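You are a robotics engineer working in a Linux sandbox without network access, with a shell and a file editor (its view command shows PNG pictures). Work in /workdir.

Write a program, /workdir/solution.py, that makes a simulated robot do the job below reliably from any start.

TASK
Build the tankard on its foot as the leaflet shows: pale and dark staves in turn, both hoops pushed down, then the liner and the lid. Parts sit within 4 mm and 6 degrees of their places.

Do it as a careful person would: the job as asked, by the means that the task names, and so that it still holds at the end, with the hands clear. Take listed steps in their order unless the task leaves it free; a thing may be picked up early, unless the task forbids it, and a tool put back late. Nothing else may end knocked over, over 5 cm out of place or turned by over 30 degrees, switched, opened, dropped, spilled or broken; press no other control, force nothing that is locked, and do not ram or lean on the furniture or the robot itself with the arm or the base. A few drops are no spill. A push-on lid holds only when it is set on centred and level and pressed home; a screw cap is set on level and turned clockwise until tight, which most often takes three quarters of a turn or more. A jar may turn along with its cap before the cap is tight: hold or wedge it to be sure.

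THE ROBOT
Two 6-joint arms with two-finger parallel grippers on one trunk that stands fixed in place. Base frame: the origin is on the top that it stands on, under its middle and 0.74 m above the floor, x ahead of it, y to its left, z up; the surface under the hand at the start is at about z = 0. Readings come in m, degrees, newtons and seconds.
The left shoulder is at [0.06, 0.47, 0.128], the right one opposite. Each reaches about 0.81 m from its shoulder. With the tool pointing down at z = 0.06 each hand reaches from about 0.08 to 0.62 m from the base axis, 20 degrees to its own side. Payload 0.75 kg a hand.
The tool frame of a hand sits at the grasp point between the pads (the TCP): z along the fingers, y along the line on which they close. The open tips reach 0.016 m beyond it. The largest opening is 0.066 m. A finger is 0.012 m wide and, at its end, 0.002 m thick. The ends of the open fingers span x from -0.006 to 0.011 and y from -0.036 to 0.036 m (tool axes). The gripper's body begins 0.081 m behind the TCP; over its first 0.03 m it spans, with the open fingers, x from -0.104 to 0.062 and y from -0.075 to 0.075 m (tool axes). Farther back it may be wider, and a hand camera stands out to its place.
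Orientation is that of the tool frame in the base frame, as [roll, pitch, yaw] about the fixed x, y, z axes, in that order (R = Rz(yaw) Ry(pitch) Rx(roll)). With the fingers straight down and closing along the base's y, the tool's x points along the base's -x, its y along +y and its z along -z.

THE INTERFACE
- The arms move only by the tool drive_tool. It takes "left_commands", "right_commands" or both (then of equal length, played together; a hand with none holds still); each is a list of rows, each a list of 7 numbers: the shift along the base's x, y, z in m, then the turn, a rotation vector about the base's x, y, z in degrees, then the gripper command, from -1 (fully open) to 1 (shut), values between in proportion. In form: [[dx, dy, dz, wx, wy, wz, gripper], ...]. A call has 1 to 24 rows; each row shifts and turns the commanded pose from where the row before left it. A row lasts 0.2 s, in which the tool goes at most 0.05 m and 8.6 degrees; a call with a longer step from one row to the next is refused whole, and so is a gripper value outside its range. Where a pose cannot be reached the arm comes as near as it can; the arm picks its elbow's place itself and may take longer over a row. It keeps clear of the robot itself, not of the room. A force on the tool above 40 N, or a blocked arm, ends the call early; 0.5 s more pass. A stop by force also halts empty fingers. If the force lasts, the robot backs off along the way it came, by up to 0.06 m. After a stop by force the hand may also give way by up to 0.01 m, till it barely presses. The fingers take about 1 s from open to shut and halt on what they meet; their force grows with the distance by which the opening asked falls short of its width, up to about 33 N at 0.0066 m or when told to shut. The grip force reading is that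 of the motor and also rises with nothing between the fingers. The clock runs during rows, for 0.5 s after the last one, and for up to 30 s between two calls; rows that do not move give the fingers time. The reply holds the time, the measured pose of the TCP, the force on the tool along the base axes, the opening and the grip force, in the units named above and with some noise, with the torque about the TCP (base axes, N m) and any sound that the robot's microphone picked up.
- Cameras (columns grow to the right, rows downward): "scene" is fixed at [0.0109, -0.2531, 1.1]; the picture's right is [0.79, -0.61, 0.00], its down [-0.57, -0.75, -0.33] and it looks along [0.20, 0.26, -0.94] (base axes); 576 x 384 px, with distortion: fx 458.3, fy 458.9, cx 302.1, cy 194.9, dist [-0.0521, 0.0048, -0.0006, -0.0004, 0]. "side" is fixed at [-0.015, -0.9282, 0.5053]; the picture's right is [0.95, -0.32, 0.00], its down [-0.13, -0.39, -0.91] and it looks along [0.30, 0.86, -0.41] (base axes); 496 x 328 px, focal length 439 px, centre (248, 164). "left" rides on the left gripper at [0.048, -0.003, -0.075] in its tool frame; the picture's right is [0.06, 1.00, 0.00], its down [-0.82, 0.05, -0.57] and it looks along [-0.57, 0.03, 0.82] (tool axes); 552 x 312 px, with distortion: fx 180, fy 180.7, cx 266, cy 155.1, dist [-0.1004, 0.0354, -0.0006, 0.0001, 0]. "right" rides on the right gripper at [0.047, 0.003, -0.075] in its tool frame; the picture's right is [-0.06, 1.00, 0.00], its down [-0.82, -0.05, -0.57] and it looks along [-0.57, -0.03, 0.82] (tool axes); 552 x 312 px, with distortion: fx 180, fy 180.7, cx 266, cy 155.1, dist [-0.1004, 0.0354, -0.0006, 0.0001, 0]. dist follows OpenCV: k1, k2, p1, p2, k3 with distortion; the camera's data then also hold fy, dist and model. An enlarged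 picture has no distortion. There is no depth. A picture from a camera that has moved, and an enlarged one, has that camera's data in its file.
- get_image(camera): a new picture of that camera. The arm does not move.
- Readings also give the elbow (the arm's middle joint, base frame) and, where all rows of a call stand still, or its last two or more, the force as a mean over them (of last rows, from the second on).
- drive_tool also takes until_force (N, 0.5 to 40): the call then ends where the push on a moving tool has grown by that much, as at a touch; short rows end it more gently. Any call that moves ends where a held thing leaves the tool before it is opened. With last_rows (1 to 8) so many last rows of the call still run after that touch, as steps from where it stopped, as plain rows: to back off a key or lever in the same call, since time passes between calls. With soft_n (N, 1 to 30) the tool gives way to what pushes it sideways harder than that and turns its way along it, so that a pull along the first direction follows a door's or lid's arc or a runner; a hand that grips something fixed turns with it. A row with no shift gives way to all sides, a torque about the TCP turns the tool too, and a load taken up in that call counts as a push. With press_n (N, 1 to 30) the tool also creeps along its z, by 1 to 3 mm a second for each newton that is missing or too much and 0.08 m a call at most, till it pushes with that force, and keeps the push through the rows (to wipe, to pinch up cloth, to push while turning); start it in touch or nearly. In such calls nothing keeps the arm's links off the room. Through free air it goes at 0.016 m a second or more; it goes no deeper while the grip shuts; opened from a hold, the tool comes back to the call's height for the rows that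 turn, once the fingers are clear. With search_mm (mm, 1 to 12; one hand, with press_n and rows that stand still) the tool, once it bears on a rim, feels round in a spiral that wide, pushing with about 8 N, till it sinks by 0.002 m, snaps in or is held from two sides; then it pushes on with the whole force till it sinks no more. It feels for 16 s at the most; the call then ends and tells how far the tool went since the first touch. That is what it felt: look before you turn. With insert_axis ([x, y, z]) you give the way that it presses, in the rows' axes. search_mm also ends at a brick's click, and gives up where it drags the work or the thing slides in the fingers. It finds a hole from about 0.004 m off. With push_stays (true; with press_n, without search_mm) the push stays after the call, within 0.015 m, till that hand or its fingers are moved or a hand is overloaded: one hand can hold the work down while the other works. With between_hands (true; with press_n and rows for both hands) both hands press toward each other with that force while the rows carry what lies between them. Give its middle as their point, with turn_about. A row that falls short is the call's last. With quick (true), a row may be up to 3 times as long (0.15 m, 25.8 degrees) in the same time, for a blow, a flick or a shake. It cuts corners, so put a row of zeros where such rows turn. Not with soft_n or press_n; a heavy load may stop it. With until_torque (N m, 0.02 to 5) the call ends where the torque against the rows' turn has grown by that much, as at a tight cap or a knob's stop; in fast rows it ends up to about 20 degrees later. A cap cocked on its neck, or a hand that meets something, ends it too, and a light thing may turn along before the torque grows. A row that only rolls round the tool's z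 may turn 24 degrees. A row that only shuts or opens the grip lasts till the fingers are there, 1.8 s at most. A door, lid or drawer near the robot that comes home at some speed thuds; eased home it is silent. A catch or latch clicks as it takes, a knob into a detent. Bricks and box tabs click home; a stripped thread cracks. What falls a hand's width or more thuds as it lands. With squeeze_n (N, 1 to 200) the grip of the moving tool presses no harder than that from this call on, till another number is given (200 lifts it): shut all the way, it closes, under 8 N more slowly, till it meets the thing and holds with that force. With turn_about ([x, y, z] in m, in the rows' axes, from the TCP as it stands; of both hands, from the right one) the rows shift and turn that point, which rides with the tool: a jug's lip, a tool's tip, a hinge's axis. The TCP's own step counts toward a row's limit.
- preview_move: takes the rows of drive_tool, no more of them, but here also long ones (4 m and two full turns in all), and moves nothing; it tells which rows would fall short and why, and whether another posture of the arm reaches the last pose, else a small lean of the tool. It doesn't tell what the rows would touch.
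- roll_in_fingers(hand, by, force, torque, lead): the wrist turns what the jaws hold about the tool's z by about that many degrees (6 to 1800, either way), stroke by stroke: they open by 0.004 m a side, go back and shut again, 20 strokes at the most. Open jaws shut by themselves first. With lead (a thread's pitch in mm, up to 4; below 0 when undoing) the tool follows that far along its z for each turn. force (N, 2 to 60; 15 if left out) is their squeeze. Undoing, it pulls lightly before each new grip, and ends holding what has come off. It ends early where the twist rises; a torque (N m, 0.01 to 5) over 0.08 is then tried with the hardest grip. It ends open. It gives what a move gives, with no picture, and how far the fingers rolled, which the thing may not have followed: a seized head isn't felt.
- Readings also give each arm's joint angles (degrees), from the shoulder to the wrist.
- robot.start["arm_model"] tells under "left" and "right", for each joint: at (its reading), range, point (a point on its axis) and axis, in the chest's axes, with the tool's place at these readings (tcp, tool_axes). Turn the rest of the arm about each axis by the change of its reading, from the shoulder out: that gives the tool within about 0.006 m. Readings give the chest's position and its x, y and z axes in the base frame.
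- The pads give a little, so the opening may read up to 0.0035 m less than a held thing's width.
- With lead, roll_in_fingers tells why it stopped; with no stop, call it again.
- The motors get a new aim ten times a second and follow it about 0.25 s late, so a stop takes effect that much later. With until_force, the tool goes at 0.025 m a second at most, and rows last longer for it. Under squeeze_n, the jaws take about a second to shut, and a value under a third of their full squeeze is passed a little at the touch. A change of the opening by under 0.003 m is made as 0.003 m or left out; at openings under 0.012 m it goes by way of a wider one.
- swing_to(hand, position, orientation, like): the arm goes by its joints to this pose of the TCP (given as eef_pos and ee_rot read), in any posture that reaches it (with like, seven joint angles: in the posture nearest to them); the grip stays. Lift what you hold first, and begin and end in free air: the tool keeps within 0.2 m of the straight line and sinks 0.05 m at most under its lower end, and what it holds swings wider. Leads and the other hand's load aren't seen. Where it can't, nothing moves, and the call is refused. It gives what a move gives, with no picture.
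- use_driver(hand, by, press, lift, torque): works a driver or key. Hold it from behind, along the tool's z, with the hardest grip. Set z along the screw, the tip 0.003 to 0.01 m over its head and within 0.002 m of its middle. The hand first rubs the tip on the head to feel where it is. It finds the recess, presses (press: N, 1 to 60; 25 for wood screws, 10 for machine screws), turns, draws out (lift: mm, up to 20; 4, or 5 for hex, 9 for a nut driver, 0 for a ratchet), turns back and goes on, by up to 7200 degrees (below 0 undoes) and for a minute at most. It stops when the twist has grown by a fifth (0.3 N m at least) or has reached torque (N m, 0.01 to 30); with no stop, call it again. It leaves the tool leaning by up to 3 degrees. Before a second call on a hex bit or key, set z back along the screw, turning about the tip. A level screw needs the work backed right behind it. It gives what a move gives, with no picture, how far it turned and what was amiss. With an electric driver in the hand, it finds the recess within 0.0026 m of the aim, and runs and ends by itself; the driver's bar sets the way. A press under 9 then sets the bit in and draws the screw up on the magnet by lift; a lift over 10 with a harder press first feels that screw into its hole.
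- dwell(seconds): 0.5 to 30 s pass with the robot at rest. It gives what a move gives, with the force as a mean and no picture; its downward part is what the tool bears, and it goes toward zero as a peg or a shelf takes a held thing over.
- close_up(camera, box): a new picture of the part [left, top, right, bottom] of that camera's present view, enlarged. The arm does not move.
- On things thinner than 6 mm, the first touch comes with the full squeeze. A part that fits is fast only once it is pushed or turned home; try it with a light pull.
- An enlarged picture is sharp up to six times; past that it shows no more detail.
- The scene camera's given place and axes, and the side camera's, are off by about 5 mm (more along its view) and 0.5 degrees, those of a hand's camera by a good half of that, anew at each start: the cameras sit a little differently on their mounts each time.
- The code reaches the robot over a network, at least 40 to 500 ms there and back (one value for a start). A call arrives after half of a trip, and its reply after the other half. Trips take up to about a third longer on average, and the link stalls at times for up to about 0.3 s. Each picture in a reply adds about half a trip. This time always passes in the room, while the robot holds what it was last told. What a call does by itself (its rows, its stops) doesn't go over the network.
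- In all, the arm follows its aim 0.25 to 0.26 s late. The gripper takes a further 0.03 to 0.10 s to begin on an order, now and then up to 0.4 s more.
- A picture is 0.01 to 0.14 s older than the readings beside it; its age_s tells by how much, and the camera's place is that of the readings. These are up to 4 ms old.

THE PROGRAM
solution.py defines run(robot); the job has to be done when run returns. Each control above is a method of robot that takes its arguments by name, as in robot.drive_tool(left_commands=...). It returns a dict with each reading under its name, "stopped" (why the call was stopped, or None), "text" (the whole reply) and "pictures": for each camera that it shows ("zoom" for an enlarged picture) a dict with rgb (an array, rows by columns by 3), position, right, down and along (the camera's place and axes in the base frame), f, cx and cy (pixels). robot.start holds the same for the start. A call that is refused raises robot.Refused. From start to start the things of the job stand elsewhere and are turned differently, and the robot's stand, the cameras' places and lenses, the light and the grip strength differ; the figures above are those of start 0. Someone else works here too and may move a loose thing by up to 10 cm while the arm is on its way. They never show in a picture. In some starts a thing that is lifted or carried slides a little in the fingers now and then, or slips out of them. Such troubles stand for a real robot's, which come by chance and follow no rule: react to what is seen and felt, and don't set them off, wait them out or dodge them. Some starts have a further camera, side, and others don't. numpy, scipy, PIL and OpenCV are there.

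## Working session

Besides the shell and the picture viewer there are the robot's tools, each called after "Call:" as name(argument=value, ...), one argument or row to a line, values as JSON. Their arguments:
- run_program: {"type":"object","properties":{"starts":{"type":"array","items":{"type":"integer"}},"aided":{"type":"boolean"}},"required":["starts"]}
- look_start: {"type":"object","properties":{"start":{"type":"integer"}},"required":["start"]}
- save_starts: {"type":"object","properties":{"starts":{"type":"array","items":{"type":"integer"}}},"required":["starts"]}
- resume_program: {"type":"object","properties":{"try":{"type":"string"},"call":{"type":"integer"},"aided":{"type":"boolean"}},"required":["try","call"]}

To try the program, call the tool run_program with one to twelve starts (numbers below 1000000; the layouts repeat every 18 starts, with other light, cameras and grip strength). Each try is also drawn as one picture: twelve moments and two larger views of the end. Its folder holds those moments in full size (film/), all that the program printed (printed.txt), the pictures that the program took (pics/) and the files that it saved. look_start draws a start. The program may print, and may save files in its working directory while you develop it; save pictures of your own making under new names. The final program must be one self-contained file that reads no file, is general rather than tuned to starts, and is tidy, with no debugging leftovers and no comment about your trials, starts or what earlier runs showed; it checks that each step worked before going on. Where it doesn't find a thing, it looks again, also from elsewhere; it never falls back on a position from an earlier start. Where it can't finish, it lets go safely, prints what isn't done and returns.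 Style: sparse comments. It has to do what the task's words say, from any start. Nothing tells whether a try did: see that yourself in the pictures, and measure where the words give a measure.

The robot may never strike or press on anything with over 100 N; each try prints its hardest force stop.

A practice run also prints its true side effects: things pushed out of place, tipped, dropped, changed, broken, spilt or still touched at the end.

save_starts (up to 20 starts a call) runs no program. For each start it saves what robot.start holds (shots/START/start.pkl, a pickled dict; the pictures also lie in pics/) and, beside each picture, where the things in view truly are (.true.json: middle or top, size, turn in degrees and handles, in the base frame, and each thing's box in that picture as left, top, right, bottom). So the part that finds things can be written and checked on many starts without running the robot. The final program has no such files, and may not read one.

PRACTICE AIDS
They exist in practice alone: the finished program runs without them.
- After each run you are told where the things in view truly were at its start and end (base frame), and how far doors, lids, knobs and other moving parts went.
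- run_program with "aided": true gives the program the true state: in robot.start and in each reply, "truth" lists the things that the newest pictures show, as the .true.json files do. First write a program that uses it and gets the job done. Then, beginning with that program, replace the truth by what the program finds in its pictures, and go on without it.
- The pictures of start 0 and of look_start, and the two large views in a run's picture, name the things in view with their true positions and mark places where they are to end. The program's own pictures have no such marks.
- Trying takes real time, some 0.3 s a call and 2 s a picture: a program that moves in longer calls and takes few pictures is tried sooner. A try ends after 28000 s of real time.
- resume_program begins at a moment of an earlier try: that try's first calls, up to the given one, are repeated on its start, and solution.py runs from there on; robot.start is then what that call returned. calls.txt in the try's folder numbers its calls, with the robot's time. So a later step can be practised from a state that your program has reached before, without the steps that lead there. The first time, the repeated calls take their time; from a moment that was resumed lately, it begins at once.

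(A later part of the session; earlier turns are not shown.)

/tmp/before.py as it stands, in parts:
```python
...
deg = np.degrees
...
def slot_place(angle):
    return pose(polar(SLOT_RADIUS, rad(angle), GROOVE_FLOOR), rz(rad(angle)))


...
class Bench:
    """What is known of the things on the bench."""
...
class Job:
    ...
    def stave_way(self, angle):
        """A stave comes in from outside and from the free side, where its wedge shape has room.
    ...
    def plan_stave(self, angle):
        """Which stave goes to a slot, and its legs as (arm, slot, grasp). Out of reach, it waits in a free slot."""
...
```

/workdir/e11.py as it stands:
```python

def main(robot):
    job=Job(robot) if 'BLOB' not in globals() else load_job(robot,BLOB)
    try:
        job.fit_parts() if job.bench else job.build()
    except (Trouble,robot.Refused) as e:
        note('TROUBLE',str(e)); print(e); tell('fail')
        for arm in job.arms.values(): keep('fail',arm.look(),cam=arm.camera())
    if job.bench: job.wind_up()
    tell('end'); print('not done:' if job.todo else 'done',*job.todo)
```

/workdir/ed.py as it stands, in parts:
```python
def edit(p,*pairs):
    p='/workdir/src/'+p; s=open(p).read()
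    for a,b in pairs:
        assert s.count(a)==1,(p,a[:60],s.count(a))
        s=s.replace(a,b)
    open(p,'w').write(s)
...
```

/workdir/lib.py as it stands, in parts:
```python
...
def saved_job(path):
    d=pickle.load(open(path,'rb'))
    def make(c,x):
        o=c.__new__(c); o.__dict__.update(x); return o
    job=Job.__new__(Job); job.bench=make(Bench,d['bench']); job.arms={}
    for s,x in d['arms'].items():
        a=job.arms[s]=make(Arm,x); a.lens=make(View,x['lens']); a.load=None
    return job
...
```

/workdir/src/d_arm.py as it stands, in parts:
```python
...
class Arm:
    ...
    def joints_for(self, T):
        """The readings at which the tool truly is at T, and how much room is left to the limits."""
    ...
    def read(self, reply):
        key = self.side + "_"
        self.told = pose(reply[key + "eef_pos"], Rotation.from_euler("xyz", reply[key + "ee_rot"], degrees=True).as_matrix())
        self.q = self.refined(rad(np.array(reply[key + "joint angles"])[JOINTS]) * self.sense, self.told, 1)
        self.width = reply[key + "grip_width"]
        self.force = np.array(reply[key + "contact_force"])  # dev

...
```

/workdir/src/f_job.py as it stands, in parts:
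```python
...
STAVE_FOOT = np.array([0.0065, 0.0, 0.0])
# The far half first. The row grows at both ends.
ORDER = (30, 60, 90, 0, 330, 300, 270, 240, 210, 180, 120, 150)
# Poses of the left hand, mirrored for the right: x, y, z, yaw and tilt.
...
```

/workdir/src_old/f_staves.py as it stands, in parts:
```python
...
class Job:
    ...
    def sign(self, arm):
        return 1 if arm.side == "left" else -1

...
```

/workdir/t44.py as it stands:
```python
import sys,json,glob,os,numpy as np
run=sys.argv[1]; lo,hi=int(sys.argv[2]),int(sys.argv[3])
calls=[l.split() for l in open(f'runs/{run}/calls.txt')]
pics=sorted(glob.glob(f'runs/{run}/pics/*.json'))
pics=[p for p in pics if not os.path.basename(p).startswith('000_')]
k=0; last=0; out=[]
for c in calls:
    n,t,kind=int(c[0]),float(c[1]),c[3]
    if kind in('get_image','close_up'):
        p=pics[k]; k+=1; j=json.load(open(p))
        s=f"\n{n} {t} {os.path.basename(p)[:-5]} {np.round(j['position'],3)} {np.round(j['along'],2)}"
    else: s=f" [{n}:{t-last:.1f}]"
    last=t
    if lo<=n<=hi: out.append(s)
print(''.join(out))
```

```bash
cd /workdir && python3 t44.py 044_start208 166 500 | cut -c1-200
```

```text
 [166:1.4] [167:1.4]
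168 254.9 199_zoom [ 0.372 -0.104  0.24 ] [ 0.36  0.56 -0.74] [169:1.2] [170:3.2] [171:5.4] [172:1.6]
173 266.4 205_left [0.465 0.098 0.23 ] [-0.76 -0.05 -0.65] [174:1.3] [175:2.0] [176:1.7] [177:1.8] [178:6.0] [179:0.8]
180 280.1 212_zoom [0.318 0.022 0.232] [ 0.  -0.8 -0.6]
181 280.3 213_left [0.318 0.022 0.232] [ 0.  -0.8 -0.6] [182:1.2] [183:1.6] [184:1.6] [185:2.2]
186 286.9 219_zoom [0.325 0.02  0.2  ] [ 0.   -0.78 -0.62]
187 287.2 220_left [0.325 0.02  0.2  ] [ 0.   -0.78 -0.62] [188:1.2] [189:1.4] [190:1.4]
191 291.2 224_zoom [0.326 0.028 0.227] [ 0.01 -0.8  -0.6 ] [192:1.0] [193:3.4] [194:4.8]
195 300.4 229_right [0.335 0.006 0.245] [-0.06 -0.54 -0.84]
196 300.6 230_zoom [0.335 0.006 0.245] [-0.06 -0.54 -0.84] [197:1.7] [198:1.8] [199:1.8] [200:1.8]
201 307.7 235_zoom [0.336 0.006 0.248] [-0.07 -0.53 -0.84] [202:5.9] [203:1.8]
204 315.5 238_zoom [ 0.343 -0.101  0.245] [ 0.52  0.26 -0.82]
205 315.7 239_right [ 0.343 -0.101  0.245] [ 0.52  0.26 -0.82] [206:1.1] [207:2.0] [208:1.9]
209 320.8 244_zoom [ 0.35 -0.09  0.22] [ 0.5   0.26 -0.82]
210 321.0 245_right [ 0.35 -0.09  0.22] [ 0.5   0.26 -0.82] [211:1.7] [212:1.4] [213:1.5]
214 325.7 249_zoom [ 0.349 -0.089  0.244] [ 0.52  0.27 -0.81] [215:1.2] [216:2.4]
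217 329.4 252_right [ 0.307 -0.176  0.245] [ 0.57 -0.03 -0.82] [218:1.4] [219:1.6] [220:1.8] [221:1.8] [222:2.2]
223 338.2 259_zoom [ 0.313 -0.082  0.247] [ 0.57 -0.02 -0.82]
224 338.5 260_right [ 0.313 -0.082  0.247] [ 0.57 -0.02 -0.82] [225:1.2] [226:2.0] [227:2.0]
228 343.8 264_zoom [ 0.324 -0.072  0.22 ] [ 0.56 -0.03 -0.83]
229 344.0 265_right [ 0.324 -0.072  0.22 ] [ 0.56 -0.03 -0.83] [230:1.9] [231:1.3] [232:1.5]
233 348.8 269_zoom [ 0.325 -0.073  0.246] [ 0.56 -0.02 -0.83] [234:1.2] [235:3.0] [236:5.5] [237:1.4]
238 359.9 275_left [0.441 0.098 0.21 ] [-0.9  -0.05 -0.43] [239:1.3] [240:1.6] [241:1.6] [242:1.8] [243:1.9] [244:5.9] [245:3.6]
246 377.6 284_zoom [ 0.259 -0.041  0.213] [ 0.77 -0.48 -0.42]
247 377.9 285_left [ 0.259 -0.041  0.213] [ 0.77 -0.48 -0.42] [248:1.2] [249:1.8] [250:2.0] [251:2.0] [252:1.8]
253 386.7 291_zoom [ 0.274 -0.037  0.191] [ 0.77 -0.48 -0.43]
254 386.9 292_left [ 0.274 -0.037  0.191] [ 0.77 -0.48 -0.43] [255:1.7] [256:1.4] [257:1.4]
258 391.6 296_zoom [ 0.267 -0.033  0.213] [ 0.77 -0.48 -0.42] [259:1.1] [260:3.2] [261:2.4]
262 398.4 301_right [ 0.26  -0.175  0.241] [ 0.57 -0.03 -0.82] [263:1.2] [264:2.0] [265:1.8] [266:1.8] [267:4.5]
268 409.8 307_zoom [ 0.303 -0.012  0.246] [ 0.23 -0.5  -0.84]
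269 410.0 308_right [ 0.303 -0.012  0.246] [ 0.23 -0.5  -0.84] [270:1.0] [271:1.8] [272:1.6] [273:2.4]
274 416.9 314_zoom [ 0.317 -0.013  0.217] [ 0.22 -0.51 -0.83]
275 417.1 315_right [ 0.317 -0.013  0.217] [ 0.22 -0.51 -0.83] [276:1.6] [277:1.4] [278:1.4]
279 421.6 319_zoom [ 0.316 -0.017  0.247] [ 0.23 -0.5  -0.84] [280:1.1] [281:3.8] [282:5.4] [283:1.4]
284 433.4 324_left [0.373 0.099 0.231] [-0.76 -0.06 -0.64] [285:1.2] [286:1.8] [287:1.6] [288:1.8] [289:1.8] [290:5.4]
291 447.0 332_zoom [0.315 0.031 0.235] [ 0.01 -0.81 -0.59]
292 447.2 333_left [0.315 0.031 0.235] [ 0.01 -0.81 -0.59] [293:1.3] [294:2.0] [295:1.6] [296:2.0] [297:1.7]
298 455.9 339_zoom [0.326 0.021 0.207] [ 0.  -0.8 -0.6]
299 456.2 340_left [0.326 0.021 0.207] [ 0.  -0.8 -0.6] [300:1.6] [301:1.4] [302:1.4]
303 460.6 344_zoom [0.325 0.025 0.233] [ 0.01 -0.8  -0.6 ] [304:1.0] [305:4.0]
306 465.7 348_left [0.326 0.099 0.233] [-0.76 -0.06 -0.64] [307:1.2] [308:2.0] [309:1.8] [310:1.8] [311:3.8]
312 476.3 354_zoom [0.36  0.048 0.236] [-0.37 -0.71 -0.6 ]
313 476.5 355_left [0.36  0.048 0.236] [-0.37 -0.71 -0.6 ] [314:1.8] [315:2.0] [316:1.8] [317:1.5] [318:1.8]
319 485.5 361_zoom [0.36  0.047 0.236] [-0.37 -0.71 -0.6 ]
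320 485.7 362_left [0.36  0.047 0.236] [-0.37 -0.71 -0.6 ] [321:1.9] [322:2.0] [323:2.0] [324:2.1] [325:2.0] [326:1.7] [327:1.8]
328 499.3 371_zoom [0.359 0.043 0.235] [-0.37 -0.7  -0.61]
329 499.5 372_left [0.359 0.043 0.235] [-0.37 -0.7  -0.61] [330:1.6] [331:2.0] [332:1.8] [333:1.6] [334:1.8]
335 508.4 378_zoom [0.36  0.046 0.236] [-0.37 -0.71 -0.6 ]
336 508.6 379_left [0.36  0.046 0.236] [-0.37 -0.71 -0.6 ] [337:1.6] [338:2.0] [339:2.0] [340:2.0] [341:1.6] [342:1.8]
343 519.6 387_zoom [0.36  0.046 0.237] [-0.37 -0.7  -0.6 ]
344 519.9 388_left [0.36  0.046 0.237] [-0.37 -0.7  -0.6 ] [345:1.8] [346:2.0] [347:1.9] [348:1.6] [349:1.8] [350:3.8]
351 532.9 395_zoom [0.321 0.1   0.232] [-0.76 -0.05 -0.65]
352 533.3 396_zoom [0.321 0.1   0.232] [-0.76 -0.05 -0.65]
353 533.7 397_left [0.321 0.1   0.232] [-0.76 -0.05 -0.65] [354:2.0] [355:2.0] [356:2.0] [357:2.0] [358:2.0] [359:2.5] [360:1.6] [361:1.6] [362:1.0] [363:1.5]
364 552.0 409_left [0.327 0.1   0.232] [-0.77 -0.06 -0.64] [365:1.3] [366:2.0] [367:1.7] [368:1.8] [369:3.8]
370 562.7 415_zoom [0.359 0.047 0.238] [-0.36 -0.72 -0.59]
371 562.9 416_left [0.359 0.047 0.238] [-0.36 -0.72 -0.59] [372:1.7] [373:1.9] [374:2.2] [375:1.6] [376:1.8]
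377 572.3 422_zoom [0.358 0.045 0.236] [-0.37 -0.71 -0.6 ]
378 572.5 423_left [0.358 0.045 0.236] [-0.37 -0.71 -0.6 ] [379:1.6] [380:2.1] [381:2.0] [382:1.6] [383:1.8]
384 581.6 430_zoom [0.359 0.045 0.236] [-0.38 -0.71 -0.59]
385 581.9 431_left [0.359 0.046 0.236] [-0.38 -0.71 -0.59] [386:1.6] [387:2.0] [388:1.9] [389:2.0] [390:1.6] [391:1.8]
392 592.9 438_zoom [0.359 0.046 0.235] [-0.38 -0.72 -0.59]
393 593.0 439_left [0.359 0.046 0.235] [-0.38 -0.72 -0.59] [394:1.7] [395:1.9] [396:2.0] [397:1.6] [398:1.8]
399 602.1 445_zoom [0.359 0.047 0.235] [-0.38 -0.72 -0.58]
400 602.3 446_left [0.359 0.047 0.235] [-0.38 -0.72 -0.58] [401:1.8] [402:2.0] [403:2.0]
404 608.2 451_zoom [0.365 0.033 0.208] [-0.39 -0.72 -0.58]
405 608.4 452_left [0.365 0.033 0.208] [-0.39 -0.72 -0.58] [406:2.0] [407:1.4] [408:1.4]
409 613.3 456_zoom [0.365 0.038 0.233] [-0.38 -0.73 -0.58] [410:1.1] [411:4.4] [412:3.2]
413 622.0 460_right [ 0.299 -0.069  0.235] [ 0.4  0.6 -0.7]
414 622.2 461_zoom [ 0.299 -0.068  0.235] [ 0.4  0.6 -0.7] [415:1.9] [416:2.0] [417:1.4] [418:1.7] [419:1.6]
420 630.9 467_zoom [ 0.3   -0.067  0.229] [ 0.4  0.6 -0.7] [421:3.1] [422:1.4] [423:1.5] [424:1.0] [425:1.4]
426 639.4 473_right [ 0.299 -0.07   0.236] [ 0.4   0.6  -0.69]
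427 639.5 474_zoom [ 0.299 -0.07   0.236] [ 0.4   0.6  -0.69] [428:1.9] [429:1.6] [430:1.7] [431:1.5] [432:0.8] [433:1.4]
434 648.5 482_right [ 0.298 -0.069  0.245] [ 0.4   0.62 -0.67]
435 648.6 483_zoom [ 0.298 -0.069  0.245] [ 0.4   0.62 -0.67] [436:2.1] [437:1.6] [438:1.6] [439:1.6] [440:2.0] [441:1.5] [442:1.4] [443:1.8] [444:1.6]
445 663.9 493_zoom [ 0.299 -0.068  0.245] [ 0.41  0.62 -0.67] [446:3.6]
447 667.6 495_zoom [ 0.277 -0.026  0.251] [ 0.65  0.33 -0.68]
448 667.9 496_right [ 0.277 -0.026  0.251] [ 0.65  0.33 -0.68] [449:1.2] [450:1.8] [451:1.6] [452:2.0] [453:1.9] [454:2.2] [455:1.4]
456 680.1 505_zoom [ 0.293 -0.032  0.216] [ 0.63  0.34 -0.7 ]
457 680.3 506_right [ 0.293 -0.032  0.216] [ 0.63  0.34 -0.7 ] [458:1.7] [459:1.4] [460:1.5]
461 685.0 510_zoom [ 0.289 -0.032  0.252] [ 0.65  0.34 -0.68] [462:1.1] [463:5.4] [464:0.8]
465 692.4 514_right [ 0.304 -0.185  0.252] [-0.59  0.1  -0.8 ] [466:1.5] [467:2.0] [468:1.9] [469:2.0] [470:1.6] [471:1.6] [472:1.5] [473:1.6] [474:1.9] [475:1.8] [476:5.9] [477:1.6]
478 717.4 528_zoom [ 0.292 -0.045  0.248] [ 0.33  0.5  -0.8 ]
479 717.6 529_right [ 0.292 -0.045  0.248] [ 0.33  0.5  -0.8 ] [480:1.4] [481:1.6] [482:1.6] [483:2.2] [484:1.4] [485:1.5] [486:1.4] [487:1.4]
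488 730.2 538_zoom [ 0.306 -0.056  0.239] [ 0.33  0.5  -0.8 ] [489:3.4] [490:1.2]
491 734.9 541_right [ 0.201 -0.168  0.225] [ 0.76  0.57 -0.32] [492:2.6] [493:1.4]
494 739.0 544_left [0.177 0.108 0.231] [ 0.71 -0.62 -0.33] [495:0.8]
496 739.9 546_left [0.177 0.108 0.231] [ 0.71 -0.62 -0.33] [497:0.9]
498 740.9 548_right [ 0.201 -0.169  0.225] [ 0.76  0.57 -0.32]
499 741.0 549_zoom [0.177 0.108 0.231] [ 0.71 -0.62 -0.33]
500 742.0 550_zoom [ 0.201 -0.169  0.225] [ 0.76  0.57 -0.32]
```

```bash
cd /workdir && python3 - <<'EOF'
import cv2,numpy as np
d='runs/044_start208/pics/'
names=['344_zoom','355_left','362_left','423_left','452_left','456_zoom','460_right','461_zoom','467_zoom','474_zoom','483_zoom','493_zoom']
ims=[]
for n in names:
    im=cv2.imread(d+n+'.png'); 
    if 'zoom' not in n: im=im[0:200,100:454]
    im=cv2.resize(im,(552,312),interpolation=cv2.INTER_CUBIC); cv2.putText(im,n,(5,20),0,0.6,(0,255,255),2); ims.append(im)
cv2.imwrite('v/a208.png',np.vstack([np.hstack(ims[i:i+3]) for i in range(0,12,3)]))
EOF
```

```text
(no output)
```

View /workdir/v/a208.png

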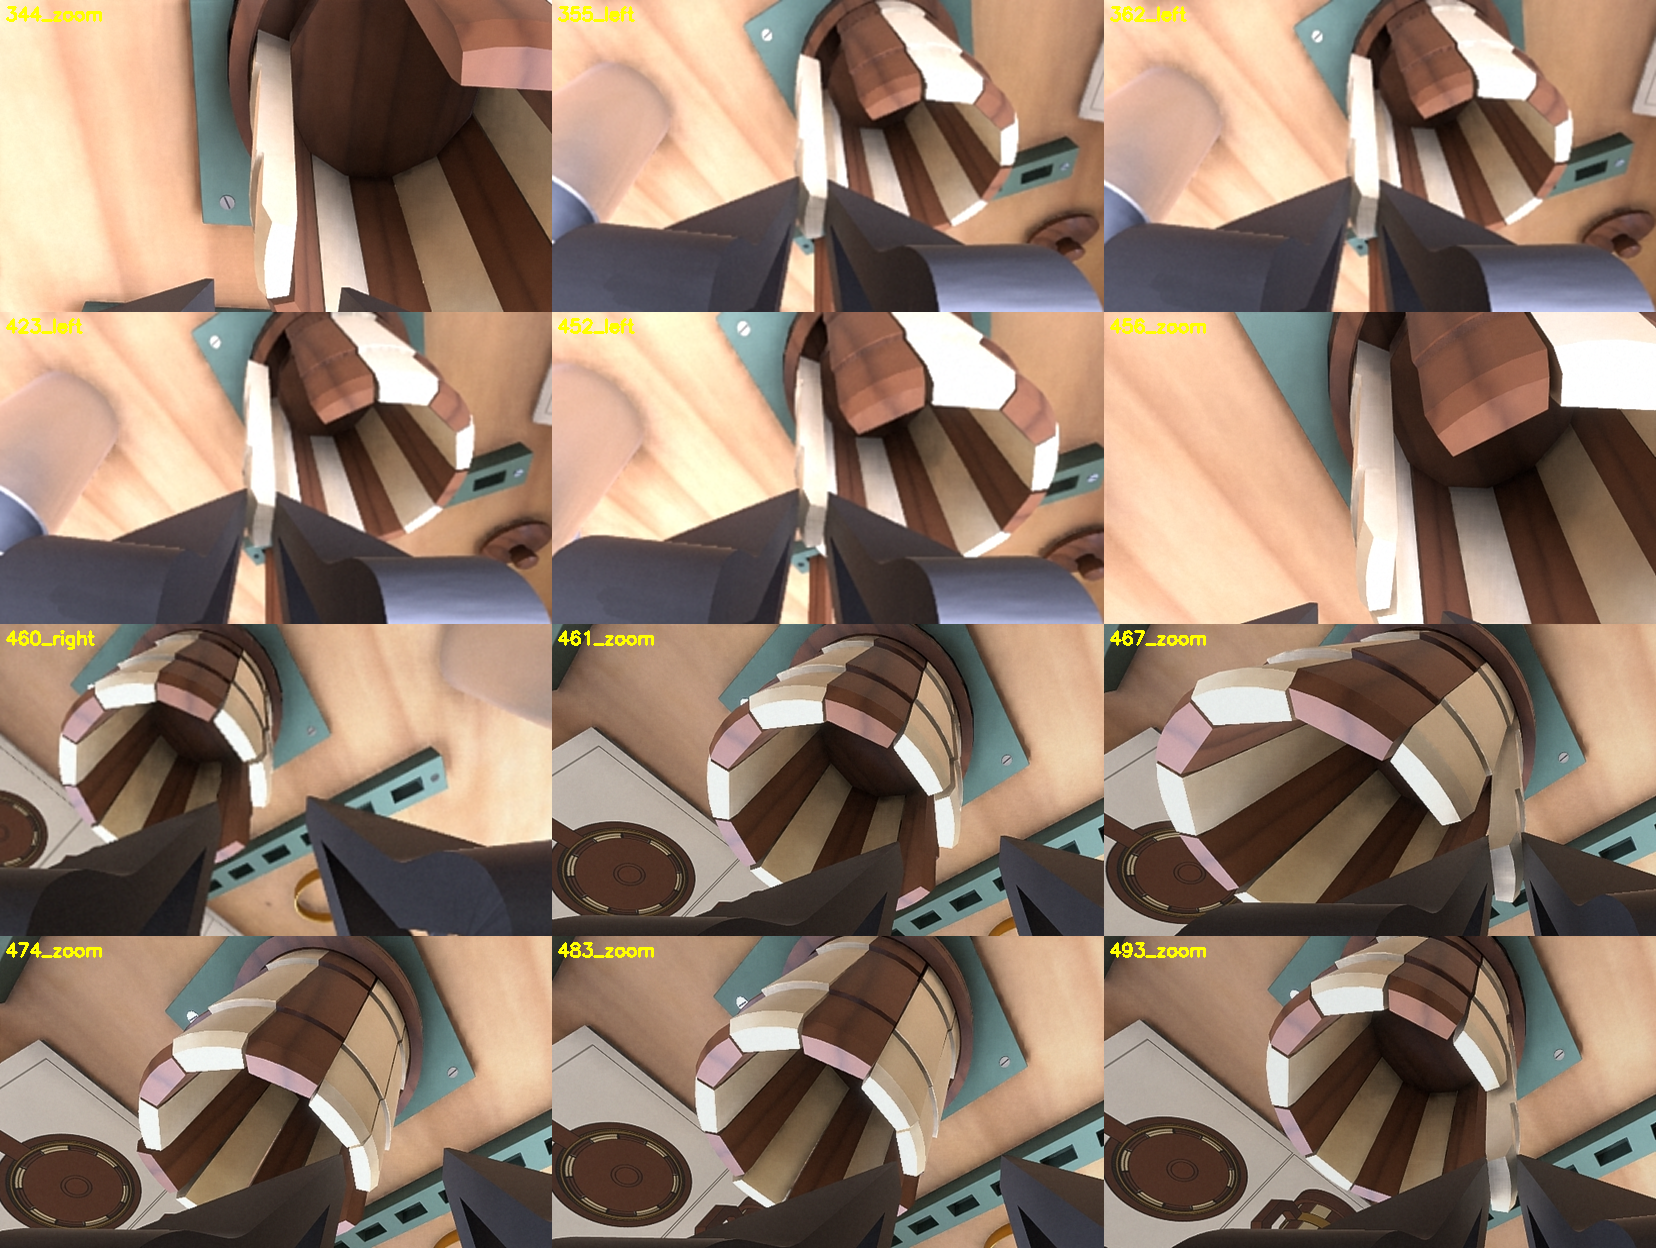

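```bash
cd /workdir && cat dev_tail.py | head -60; cat t11.py | head -30; ls runs/043_start104; for r in runs/0{23,27,28,29,37,43}_start*; do s=${r##*start}; l=$((s%18)); if [ $l = 2 -o $l = 10 -o $l = 14 ]; then echo "$r layout $l: $(grep -c -i 'sticks' $r/*.txt | tr '\n' ' ')"; fi; done
```

```text
# ---- dev logging
import pickle
LOG=[]
class Rec:
    def __init__(s,robot): s._r=robot; s.start=robot.start; s.Refused=robot.Refused; s.n=0; s.last=None
    def __getattr__(s,name):
        f=getattr(s._r,name)
        def g(**k):
            r=f(**k); s.n+=1
            if 'truth' in r and r.get('pictures'): s.truth=r['truth']
            if r.get('stopped'): note('STOP',name,r['stopped'])
            for key in r:
                if 'out of reach' in key: note('SHORT',key[:5],r[key])
            if 'left_eef_pos' in r:
                s.last=r
                ex=[l for l in r['text'].split('\n') if not l.startswith(('t:','left','right','chest'))]
                if ex: note('TEXT',ex)
            return r
        return g
REC=None; LINES=[]
def note(*a):
    with np.printoptions(precision=2,suppress=True,linewidth=200):
        LINES.append(f'[{REC.n if REC else 0}] '+' '.join(f'{x:.2f}' if isinstance(x,float) else str(x) for x in a))
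def keep(tag,view,**k):
    v=View.__new__(View); v.__dict__.update(view.__dict__); v.rgb=view.rgb.astype(np.uint8)
    LOG.append(dict(tag=tag,n=REC.n,view=v.__dict__,**k))
TRACE=[]; FOOTXY=[]
_read=Arm.read
def _traced(self,reply):
    _read(self,reply)
    if hasattr(self,'command') and not reply['stopped']:
        TRACE.append(np.r_[REC.n,self.sign,self.aim(),self.q,self.force,reply[self.side+'_moment'],self.way,self.load is not None])
Arm.read=_traced
def shape_name(shape): return ([k for k,v in globals().items() if v is shape]+['ring'])[0]
def context(job,arm,shape,spread,but):
    return dict(shape=shape_name(shape),spread=spread,side=arm.sign,hands=[(a.tool(),a.width,a.load and a.load is not shape and shape_name(a.load),a.held) for a in job.arms.values()],things=[(shape_name(s),T) for s,T in job.bench.things(but)])
def tell(tag,which=None):
    if 'truth' not in REC.start: return
    things=REC.get_image(camera='scene')['truth']
    things=things['things'] if isinstance(things,dict) else things
    if which: return note('TRUTH',tag,[(t['centre'],t['yaw'],t['tilt']) for t in things if which in t['name']])
    if not FOOTXY: FOOTXY.append(FOOT_GUESS[0])
    f=np.r_[FOOTXY[0],0]; out=[]
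    st=[t for t in things if 'stave' in t['name'] and norm((np.array(t['centre'])-f)[:2])<0.07]
    if st: out+=[len(st),'staves',(np.mean([t['centre'] for t in st],0)-f)*1e3,'zmax',max(t['centre'][2] for t in st)*1e3,'tilt',max(t['tilt'] for t in st)]
    for t in things:
        if 'stave' not in t['name'] and norm((np.array(t['centre'])-f)[:2])<0.07: out+=['|',t['name'].split()[0],(np.array(t['centre'])-f)*1e3,t['tilt']]+[t['yaw']]*('handle' in t['name'])
    note('TRUTH',tag,*out)
FOOT_GUESS=[]
def set_foot(job):
    p=job.bench.jig[:2,3]; FOOT_GUESS[:]=[np.array([min((.27,.32,.37),key=lambda v:abs(v-p[0])),min((.01,-.04),key=lambda v:abs(v-p[1]))])]
def run(robot):
    global REC
    REC=Rec(robot)
    try: main(REC)
    except Exception:
        import traceback; LINES.append(traceback.format_exc()); print(traceback.format_exc()[-600:])
    finally:
exec(open('/workdir/lib.py').read())
out=[]
def note(*a): out.append(f'{a[1][:5]} {a[2]:.0f} {a[3][0]} t{a[4]:.0f} {a[6].round()}')
for n in range(18):
    job=truth_job(n); out.clear(); t0=time.time()
    for name in PARTS:
        if name not in job.bench.loose: out.append(name+' ?'); continue
        try: job.plan_part(name)
        except Trouble as e: out.append('FAIL '+name)
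        del job.bench.loose[name]; job.bench.fitted[name]=PARTS[name].home
    print(n,' | '.join(out),f'{time.time()-t0:.0f}s')
calls.txt
film
film.png
handle.pkl
job.pkl
lid.pkl
liner.pkl
log.pkl
log.txt
pics
plain.pkl
printed.txt
solution.py
trace.npy
runs/023_start20 layout 2: runs/023_start20/calls.txt:0 runs/023_start20/log.txt:0 runs/023_start20/printed.txt:0 
runs/023_start28 layout 10: runs/023_start28/calls.txt:0 runs/023_start28/log.txt:0 runs/023_start28/printed.txt:0 
runs/023_start32 layout 14: runs/023_start32/calls.txt:0 runs/023_start32/log.txt:0 runs/023_start32/printed.txt:0 
runs/027_start38 layout 2: runs/027_start38/calls.txt:0 runs/027_start38/log.txt:0 runs/027_start38/printed.txt:0 
runs/027_start46 layout 10: runs/027_start46/calls.txt:0 runs/027_start46/log.txt:0 runs/027_start46/printed.txt:0 
runs/027_start50 layout 14: runs/027_start50/calls.txt:0 runs/027_start50/log.txt:0 runs/027_start50/printed.txt:0 
runs/028_start56 layout 2: runs/028_start56/calls.txt:0 runs/028_start56/log.txt:0 runs/028_start56/printed.txt:0 
runs/029_start74 layout 2: runs/029_start74/calls.txt:0 runs/029_start74/log.txt:0 runs/029_start74/printed.txt:0 
runs/037_start82 layout 10: runs/037_start82/calls.txt:0 runs/037_start82/log.txt:0 runs/037_start82/printed.txt:0 
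runs/037_start86 layout 14: runs/037_start86/calls.txt:0 runs/037_start86/log.txt:0 runs/037_start86/printed.txt:0 
runs/037_start92 layout 2: runs/037_start92/calls.txt:0 runs/037_start92/log.txt:0 runs/037_start92/printed.txt:0 
runs/043_start100 layout 10: runs/043_start100/calls.txt:0 runs/043_start100/log.txt:0 runs/043_start100/printed.txt:0 
runs/043_start104 layout 14: runs/043_start104/calls.txt:0 runs/043_start104/log.txt:1 runs/043_start104/printed.txt:0 
runs/043_start82 layout 10: runs/043_start82/calls.txt:0 runs/043_start82/log.txt:0 runs/043_start82/printed.txt:0 
```

```bash
cd /workdir && cat src/g_staves.py | grep -n "note(\|keep(\|tell(\|# dev"; grep -n "note(\|keep(\|tell(\|# dev" src/d_arm.py src/f_job.py | cut -c1-220
```

```text
42:                note('least', least)
55:            note('JAM')
64:        note('seat', twist_of(inv(slot) @ arm.tool() @ arm.held) * [1e3, 1e3, 1e3, 57, 57, 57], arm.force)
89:                note('RETRY', angle, str(trouble))
103:            note('PLAN', angle, key, [(a.side, v, round(deg(np.arccos(-g[2, 2])))) for a, v, g in legs])
src/d_arm.py:203:        self.force = np.array(reply[key + "contact_force"])  # dev
src/d_arm.py:300:            note('settle', miss @ rz(self.q[0]) * 1e3, (apply(self.tool(), point) - target)[2] * 1e3, deg(self.q - goal), active * 1)
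src/d_arm.py:389:        if np.abs(Q - np.linspace(Q[0], Q[-1], len(Q))).max() > rad(20): note('DETOUR', self.side, deg(np.abs(Q - np.linspace(Q[0], Q[-1], len(Q))).max(0)), M[[0, -1], :3, 3].ravel() * 1e3)
src/f_job.py:100:        before = arm.tool()  # dev
src/f_job.py:102:        note('fix', arm.side, fit and (fit.count, round(fit.share, 2)), twist_of(inv(before) @ arm.tool()) * [1e3, 1e3, 1e3, 57, 57, 57])
src/f_job.py:103:        if not self.bench.racked: keep('fix', view, T=inv(arm.camera()), E=self.bench.marks(self.hands())(arm.camera()[:3, 3]), cam=arm.camera())  # dev
src/f_job.py:142:        note('WOODS', self.bench.pale, [np.percentile([shade for rack, shade in shades if rack == side], 25) for side in (1, -1)])
src/f_job.py:161:        note('see', arm.side, fit.count, round(fit.share, 2), fit.x * [1e3, 1e3, 1e3, 57, 57, 57])
src/f_job.py:162:        keep('see', view, T=fit.T, T0=inv(arm.camera()) @ T, E=model(inv(fit.T)[:3, 3]), cam=arm.camera(), **context(self, arm, shape, spread, but))
src/f_job.py:187:            note('MOUTH', self.bench.sway * 1e3)
src/f_job.py:208:        note('fused', twist_of(step) * [1e3, 1e3, 1e3, 57, 57, 57], 'truth-own', versus(arm.load, T), 'truth-fused', versus(arm.load, T @ step))
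src/f_job.py:228:        note('width', arm.width * 1e3, (apply(arm.tool(), TIPS) - apply(T, TIPS)) * 1e3)
src/f_job.py:245:            if watcher: note('sway', at_rest * 1e3, change * 1e3)
src/f_job.py:251:            note('entry', miss * 1e3, deg(turn_of(T[:3, :3] @ mouth[:3, :3].T)))
```

```bash
cd /workdir && for r in runs/027_start{38,46,50} runs/028_start56 runs/029_start74 runs/037_start{82,86,92} runs/043_start{82,100,104}; do echo "== $r"; python3 - $r <<'EOF'
import sys,re
L=open(sys.argv[1]+'/log.txt').read().split('\n')
idx=[i for i,l in enumerate(L) if ' PLAN ' in l and "('left'" in l and "('right'" in l]
allp=[i for i,l in enumerate(L) if ' PLAN ' in l]
for i in idx:
    j=min([k for k in allp if k>i]+[len(L)])
    seg=L[i:j]
    print('  ',L[i-1].split(']')[1],L[i].split('PLAN')[1],'entries',sum(' entry ' in l for l in seg),'settles',sum(' settle ' in l for l in seg),'JAM',sum('JAM' in l for l in seg),'RETRY',sum('RETRY' in l for l in seg))
EOF
done; grep PLAN runs/043_start100/log.txt | head -12 | cut -c1-100
```

```text
== runs/027_start38
    see right 111 0.81 [-0.46  1.62 -0.41  0.    0.09 -0.78  300 (1, 3) [('left', 180, 15), ('right', 300, 0)] entries 4 settles 10 JAM 0 RETRY 0
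    see left 122 0.89 [ 0.24 -1.7   0.68  0.08 -0.08  0.22  120 (1, 0) [('left', 150, 20), ('right', 120, 10)] entries 5 settles 11 JAM 0 RETRY 0
== runs/027_start46
    see right 145 0.92 [-0.24 -2.18 -0.23 -0.05  0.07  0.24  300 (1, 3) [('left', 180, 15), ('right', 300, 0)] entries 4 settles 12 JAM 0 RETRY 0
== runs/027_start50
    see right 108 0.68 [-0.02  0.73  0.46  0.06  0.1   2.01  300 (1, 3) [('left', 180, 15), ('right', 300, 0)] entries 4 settles 11 JAM 0 RETRY 0
    see left 128 0.93 [ 0.02 -0.45  0.94  0.07 -0.08 -0.15  120 (1, 0) [('left', 150, 20), ('right', 120, 5)] entries 4 settles 5 JAM 0 RETRY 0
== runs/028_start56
    least 0.01  300 (1, 3) [('left', 180, 15), ('right', 300, 0)] entries 4 settles 7 JAM 0 RETRY 0
    least 0.01  120 (1, 0) [('left', 150, 20), ('right', 120, 10)] entries 6 settles 6 JAM 0 RETRY 0
== runs/029_start74
    least 0.01  300 (1, 3) [('left', 180, 15), ('right', 300, 0)] entries 4 settles 6 JAM 0 RETRY 0
    least 0.01  120 (1, 0) [('left', 150, 20), ('right', 120, 10)] entries 5 settles 12 JAM 0 RETRY 0
== runs/037_start82
    least 0.01  300 (1, 3) [('left', 180, 15), ('right', 300, 0)] entries 4 settles 10 JAM 0 RETRY 0
    least 0.01  120 (1, 0) [('left', 150, 15), ('right', 120, 5)] entries 4 settles 9 JAM 0 RETRY 0
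== runs/037_start86
    least 0.01  300 (1, 2) [('left', 180, 15), ('right', 300, 0)] entries 6 settles 12 JAM 0 RETRY 0
    least 0.01  120 (1, 0) [('left', 150, 20), ('right', 120, 10)] entries 4 settles 7 JAM 0 RETRY 0
== runs/037_start92
    least 0.01  300 (1, 3) [('left', 180, 15), ('right', 300, 0)] entries 4 settles 13 JAM 0 RETRY 0
    least 0.01  120 (1, 0) [('left', 150, 20), ('right', 120, 10)] entries 5 settles 10 JAM 0 RETRY 0
== runs/043_start82
    least 0.01  300 (1, 3) [('left', 180, 15), ('right', 300, 0)] entries 4 settles 11 JAM 0 RETRY 0
    least 0.01  120 (1, 0) [('left', 150, 15), ('right', 120, 5)] entries 4 settles 13 JAM 0 RETRY 0
== runs/043_start100
    least 0.01  300 (1, 3) [('left', 180, 15), ('right', 300, 0)] entries 4 settles 14 JAM 0 RETRY 0
    least 0.01  120 (1, 0) [('left', 150, 15), ('right', 120, 5)] entries 4 settles 10 JAM 0 RETRY 0
== runs/043_start104
    least 0.01  300 (1, 2) [('left', 180, 15), ('right', 300, 0)] entries 4 settles 10 JAM 0 RETRY 0
    least 0.01  120 (1, 0) [('left', 150, 20), ('right', 120, 10)] entries 5 settles 13 JAM 1 RETRY 1
[25] PLAN 30 (-1, 5) [('right', 30, 30)]
[51] PLAN 60 (1, 5) [('left', 60, 15)]
[74] PLAN 90 (-1, 4) [('right', 90, 20)]
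[97] PLAN 0 (1, 4) [('left', 0, 30)]
[118] PLAN 330 (-1, 3) [('right', 330, 5)]
[148] PLAN 300 (1, 3) [('left', 180, 15), ('right', 300, 0)]
[205] PLAN 270 (-1, 2) [('right', 270, 0)]
[224] PLAN 240 (1, 2) [('left', 240, 25)]
[248] PLAN 210 (-1, 1) [('right', 210, 0)]
[275] PLAN 180 (1, 1) [('left', 180, 15)]
[297] PLAN 120 (1, 0) [('left', 150, 15), ('right', 120, 5)]
[345] PLAN 150 (-1, 0) [('right', 150, 0)]
```

```bash
cd /workdir && grep -n "def truth_job" -A28 lib.py | cut -c1-200; grep -n -B14 -A16 "JAM" runs/043_start104/log.txt | cut -c1-170
```

```text
41:def truth_job(n):
42-    """job with the staves built and the loose parts at their true places"""
43-    job=Job(Fake(n)); B=job.bench=Bench(np.eye(4)); f=FOOT.get(n,(.37,.01)); th={}
44-    B.jig=pose([*f,0])
45-    for a in job.arms.values(): a.jig=B.jig; a.q=a.joints_for(pose([-0.1,0.33*a.sign,0.22],DOWN))[0]
46-    B.racked={}; B.standing={a:slot_place(a) for a in ORDER}
47-    for p in glob.glob(f'/workdir/shots/{n}/pics/*.true.json'):
48-        for t in json.load(open(p))['things']: th[t['name']]=t
49-    for name,part in PARTS.items():
50-        for k,t in th.items():
51-            if name in k:
52-                R=rz(rad(t['yaw']))
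53-                if name=='handle hoop': R=R@(ry(rad(-28)) if 20<t['tilt']<40 else rx(np.pi) if t['tilt']>90 else np.eye(3))
54-                B.loose[name]=pose(np.array(t['centre'])-[*f,0]-R@part.shape.middle,R)
55-    return job
56-def show(items,n=2,k=1.5,out='/workdir/v/a.png',dots=True):
57-    """items: (run, call, index among that call's entries)"""
58-    ims=[]
59-    for run,c,i in items:
60-        e=[e for e in logof(run) if e['n']==c][i]
61-        im=draw(view_of(e),e.get('T') if dots else None,e.get('E'),k,col=(0,255,255)); cv2.putText(im,f"{run[-2:]} {e['n']} {e['tag']}",(5,20),0,.6,(255,255,0),2); ims.append(im)
62-    mont(ims,n,out)
63-def saved_job(path):
64-    d=pickle.load(open(path,'rb'))
65-    def make(c,x):
66-        o=c.__new__(c); o.__dict__.update(x); return o
67-    job=Job.__new__(Job); job.bench=make(Bench,d['bench']); job.arms={}
68-    for s,x in d['arms'].items():
69-        a=job.arms[s]=make(Arm,x); a.lens=make(View,x['lens']); a.load=None
204-[303] fix left (91, 0.62) [-0.26 -0.61 -0.28  0.07  0.04  0.03]
205-[305] settle [-0.71  0.74  0.  ] 8.48 [-0.05 -0.21  0.23  0.22 -0.05 -0.06] [1 1 1 1 1 1]
206-[306] settle [0.11 0.13 0.  ] 8.26 [-0.01 -0.04  0.03  0.05 -0.06 -0.13] [1 1 1 1 1 1]
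207-[307] entry [-0.57  0.27 -8.43] [ 0.53  0.69 -0.01]
208-[308] see left 123 0.94 [-0.35  0.81 -0.31 -0.15 -0.37 -0.09]
209-[309] fix left (108, 0.68) [ 0.14  0.15 -0.01 -0.03  0.04 -0.03]
210-[309] entry [-0.4  -0.49 -8.84] [ 0.87  0.9  -0.07]
211-[310] seat [0.8  0.84 0.59 0.15 0.07 0.  ] [ 17.  -20.2   4.1]
212-[313] see left 127 0.93 [ 0.09  1.68  1.06  0.17  0.02 -0.1 ]
213-[317] fix right (106, 0.54) [ 0.    0.4   0.03 -0.1  -0.02  0.05]
214-[318] see right 211 0.53 [-1.18 -0.64  1.34  0.    0.22  1.43]
215-[320] settle [-0.11  0.71 -0.  ] 0.49 [ 0.06 -0.12  0.12  0.03 -0.11  0.05] [1 1 1 1 1 1]
216-[321] width 7.80 [-0.46 -0.01 -1.4 ]
217-[323] see right 68 0.19 [-0.29 -1.33 -0.17  1.06 -0.38 -2.97]
218:[323] JAM
219-[323] RETRY 120 a stave sticks in the foot
220-[329] fix right None [0. 0. 0. 0. 0. 0.]
221-[330] see right 113 0.27 [-1.39 -0.52 -0.32 -0.03  0.45  0.13]
222-[332] settle [ 5.76 -4.88 -0.  ] 20.93 [-0.25 -1.76 -0.7  -0.71 -0.75 -0.62] [1 1 1 1 1 1]
223-[333] settle [-6.61  3.59  0.02] -17.09 [0.03 0.94 1.49 0.9  0.08 0.69] [1 1 1 1 1 1]
224-[334] settle [-3.28  1.16  0.  ] -5.02 [ 0.22  0.26  0.42 -0.23  0.4   0.26] [1 1 1 1 1 1]
225-[335] settle [-0.35  1.59  0.  ] -2.88 [ 0.15  0.46 -0.28  0.06  0.4   0.09] [1 1 1 1 1 1]
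226-[336] settle [-1.42  0.26  0.  ] -6.05 [-0.02  0.54  0.18  0.11  0.18  0.09] [1 0 0 1 0 1]
227-[337] settle [-0.71  0.45  0.  ] -1.59 [-0.04  0.09  0.13  0.22  0.05  0.07] [0 1 1 0 1 0]
228-[338] width 7.80 [-0.46 -0.68 -2.6 ]
229-[340] see right 92 0.25 [ 1.5  -0.02  0.41  0.2   0.42  0.9 ]
230-[342] see right 70 0.56 [ 1.46 -0.94  2.63  1.17 -0.73 -2.3 ]
231-[343] see right 100 0.86 [ 1.37  1.27  9.74  3.54 -0.83 -2.79]
232-[344] fix right None [0. 0. 0. 0. 0. 0.]
233-[346] settle [-0.04  0.76  0.  ] 7.63 [ 0.15  0.21 -0.3  -0.13  0.3   0.32] [1 1 1 1 1 1]
234-[347] settle [0.58 0.4  0.  ] 6.88 [-0.04  0.55 -0.77  0.2   0.55 -0.66] [1 0 0 1 0 1]
```

```bash
cd /workdir && export OMP_NUM_THREADS=1; sed -n 63,80p lib.py; grep -n "PLAN\|TROUBLE" runs/023_start20/log.txt | cut -c1-110 | head -14; cat > t45.py <<'EOF'
exec(open('/workdir/lib.py').read())
import sys
def note(*a):
    if a[0]=='least': LEAST.append(a[1])
for run in sys.argv[1:]:
  for order in ((30,60,90,0,330,300,270,240,210,180,120,150),(30,60,90,120,0,330,300,270,240,210,180,150)):
    job=saved_job(f'runs/{run}/job.pkl'); B=job.bench=Bench(job.bench.jig); B.pale=1; out=[]
    for angle in order:
        LEAST=[]
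        key,legs=job.plan_stave(angle); src=B.racked.pop(key); s=''
        for arm,slot,g in legs:
            crowded=(slot+30*np.sign(g[1,0]*-1)*-1)%360 in B.standing
            wait=job.stave_way(slot)[-1]
            sp=min(arm.joints_for(T)[1] for T in (wait@g,slot_place(slot)@g))
            s+=f"{arm.side[0]}{slot}t{deg(np.arccos(-g[2,2])):.0f}{'c' if crowded else ''}/{sp*1e3:.0f}>"
        B.standing[angle]=slot_place(angle); out.append(f"{key[1]}{s[:-1]}"+('!' if LEAST[-1]<0.005 else ''))
    print(run[-3:],np.round(B.jig[:2,3],2),' '.join(out))
EOF
for r in 043_start104 043_start100 037_start92 043_start93 043_start94 043_start96 043_start103 037_start88; do python3 t45.py $r & done; wait
```

```text
def saved_job(path):
    d=pickle.load(open(path,'rb'))
    def make(c,x):
        o=c.__new__(c); o.__dict__.update(x); return o
    job=Job.__new__(Job); job.bench=make(Bench,d['bench']); job.arms={}
    for s,x in d['arms'].items():
        a=job.arms[s]=make(Arm,x); a.lens=make(View,x['lens']); a.load=None
    return job
def versus(*a): pass
11:[25] PLAN 30 (-1, 5) [('right', 30, 25)]
25:[46] PLAN 60 (1, 5) [('left', 60, 15)]
39:[67] PLAN 90 (-1, 4) [('right', 90, 15)]
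54:[92] PLAN 0 (1, 4) [('left', 0, 30)]
72:[120] PLAN 330 (-1, 3) [('right', 330, 5)]
86:[141] PLAN 300 (1, 3) [('left', 180, 15), ('right', 300, 0)]
112:[186] PLAN 270 (-1, 2) [('right', 270, 0)]
129:[209] PLAN 240 (1, 2) [('left', 240, 25)]
142:[232] PLAN 210 (-1, 1) [('right', 210, 0)]
157:[255] PLAN 180 (1, 1) [('left', 180, 15)]
172:[278] PLAN 120 (1, 0) [('left', 150, 20), ('right', 120, 10)]
221:[342] PLAN 150 (-1, 0) [('right', 150, 0)]
301:[427] TROUBLE the right arm cannot reach
103 [0.28 0.  ] 5r30t20/27 5l60t0/74 4r90t30/24 4l0t0/18 3r330t0/34 3l300t20c/6 2r270t0/68 2l240t0c/27 1r210t0/56 1l180t0/67 0l120t0/87 0r150t5c/30
103 [0.28 0.  ] 5r30t20/27 5l60t0/74 4r90t30/24 4l120t0/87 3l0t0/18 3r330t0/34 2l300t20c/6 2r270t0/68 1l240t0c/27 1r210t0/56 0l180t0/67 0r150t5c/30
t88 [ 0.26 -0.06] 5r30t0/30 5l60t0c/39 4r90t0/26 4l0t15c/19 3r330t0/71 3l150t0/37>r300t0c/57 2r270t0/102 2l240t20/31 1r210t0/95 1l180t5/40 0l120t0/45 0r150t0c/53
t88 [ 0.26 -0.06] 5r30t0/30 5l60t0c/39 4r90t0/26 4l120t0/45 3l0t15c/19 3r330t0/71 2l180t5/30>r300t0/92 2r270t0/102 1l240t20/31 1r210t0/95 0l180t5/40 0r150t0c/53
t96 [0.31 0.01] 5r30t30/22 5l60t0/53 4r90t25/9 4l0t10c/21 3r330t5/31 3l180t0/44>r300t0/36 2r270t0/50 2l240t10/35 1r210t0/42 1l180t0/52 0l120t0/70 0r150t10c/36
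t96 [0.31 0.01] 5r30t30/22 5l60t0/53 4r90t25/9 4l120t0/70 3l0t10c/21 3r330t5/31 2l180t0/44>r300t0/36 2r270t0/50 1l240t10/35 1r210t0/42 0l180t0/52 0r150t10c/36
t94 [ 0.32 -0.04] 5r30t10/28 5l60t10/40 4r90t5/23 4l0t25c/24 3r330t0/54 3l180t10/28>r300t0/76 2r270t0/91 2l240t25/32 1r210t0/85 1l180t10/38 0l120t0/25 0r150t0c/45
t94 [ 0.32 -0.04] 5r30t10/28 5l60t10/40 4r90t5/23 4l120t0/25 3l0t25c/24 3r330t0/54 2l180t10/28>r300t0/76 2r270t0/91 1l240t25/32 1r210t0/85 0l180t10/38 0r150t0c/45
t92 [ 0.37 -0.04] 5r30t30/23 5l60t15/34 4r90t20/25 4l0t30c/12 3r330t5/39 2l180t15/25>r300t0/45 2r270t0/61 1l240t30/33 1r210t0/59 3l180t15/35 0l150t20/37>r120t10/38 0r150t0c/21
t92 [ 0.37 -0.04] 5r30t30/23 5l60t15/34 4r90t20/25 2l180t15/25>r120t10/38 4l0t30c/12 3r330t5/39 3l180t15/25>r300t0/45 2r270t0/61 1l240t30/33 1r210t0/59 0l180t15/35 0r150t0c/21
100 [ 0.36 -0.04] 5r30t30/24 5l60t15/40 4r90t20/27 4l0t30c/19 3r330t5/41 3l180t15/30>r300t0/46 2r270t0/63 2l240t25/22 1r210t0/60 1l180t15/40 0l150t15/34>r120t5/24 0r150t0c/23
100 [ 0.36 -0.04] 5r30t30/24 5l60t15/40 4r90t20/27 3l180t15/30>r120t5/24 4l0t30c/19 3r330t5/41 2l180t15/30>r300t0/46 2r270t0/63 1l240t30/37 1r210t0/60 0l180t15/40 0r150t0c/23
104 [ 0.36 -0.05] 5r30t30/22 5l60t15/31 4r90t15/16 4l0t30c/9 3r330t5/39 2l180t20/38>r300t0/44 2r270t0/61 1l240t30/30 1r210t0/59 3l180t15/32 0l150t20/34>r120t10/38 0r150t0c/21
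104 [ 0.36 -0.05] 5r30t30/22 5l60t15/31 4r90t15/16 2l180t20/38>r120t10/38 4l0t30c/9 3r330t5/39 3l180t15/22>r300t0/44 2r270t0/61 1l240t30/30 1r210t0/59 0l180t15/32 0r150t0c/21
t93 [0.36 0.01] 5r0t25/31>l30t20/61 5l60t5/38 4r180t5/19>l90t0/38 4l0t25c/32 3r330t15/41 3l240t15/22>r300t10/42 2r270t5/36 2l240t15/29 1r210t0/21 1l180t5/42 0l120t0/43 0r150t15c/35
t93 [0.36 0.01] 5r0t25/31>l30t20/61 5l60t5/38 4r180t5/19>l90t0/38 4l120t0/43 3l0t25c/32 3r330t15/41 2l240t15/22>r300t10/42 2r270t5/36 1l240t15/29 1r210t0/21 0l180t5/42 0r150t15c/35
```

```bash
cd /workdir && python3 - <<'EOF'
from ed import edit
edit('f_job.py',("""# The far half first. The row grows at both ends.
ORDER = (30, 60, 90, 0, 330, 300, 270, 240, 210, 180, 120, 150)""","""# The far half first, while a stave that changes hands can wait in a near slot without neighbours.
ORDER = (30, 60, 90, 120, 0, 330, 300, 270, 240, 210, 180, 150)"""))
EOF
./mk.sh e11.py; cat st.sh
```

```text
#!/bin/bash
# one line per start of a run: st.sh 024
for d in /workdir/runs/$1_start*; do echo "${d##*start}: $(grep -c 'settle' $d/log.txt)s $(grep -c 'PUSH' $d/log.txt)p $(grep -c 'DETOUR' $d/log.txt)d $(grep -h 'JAM\|RETRY\|TROUBLE\|STOP\|Error' $d/log.txt | cut -c1-70 | tr '\n' ';') $(grep 'TRUTH \(end\|fail\)' $d/log.txt | sed 's/.*TRUTH//; s/staves.*zmax//; s/  */ /g; s/\.00//g' | cut -c1-170)"; done
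```

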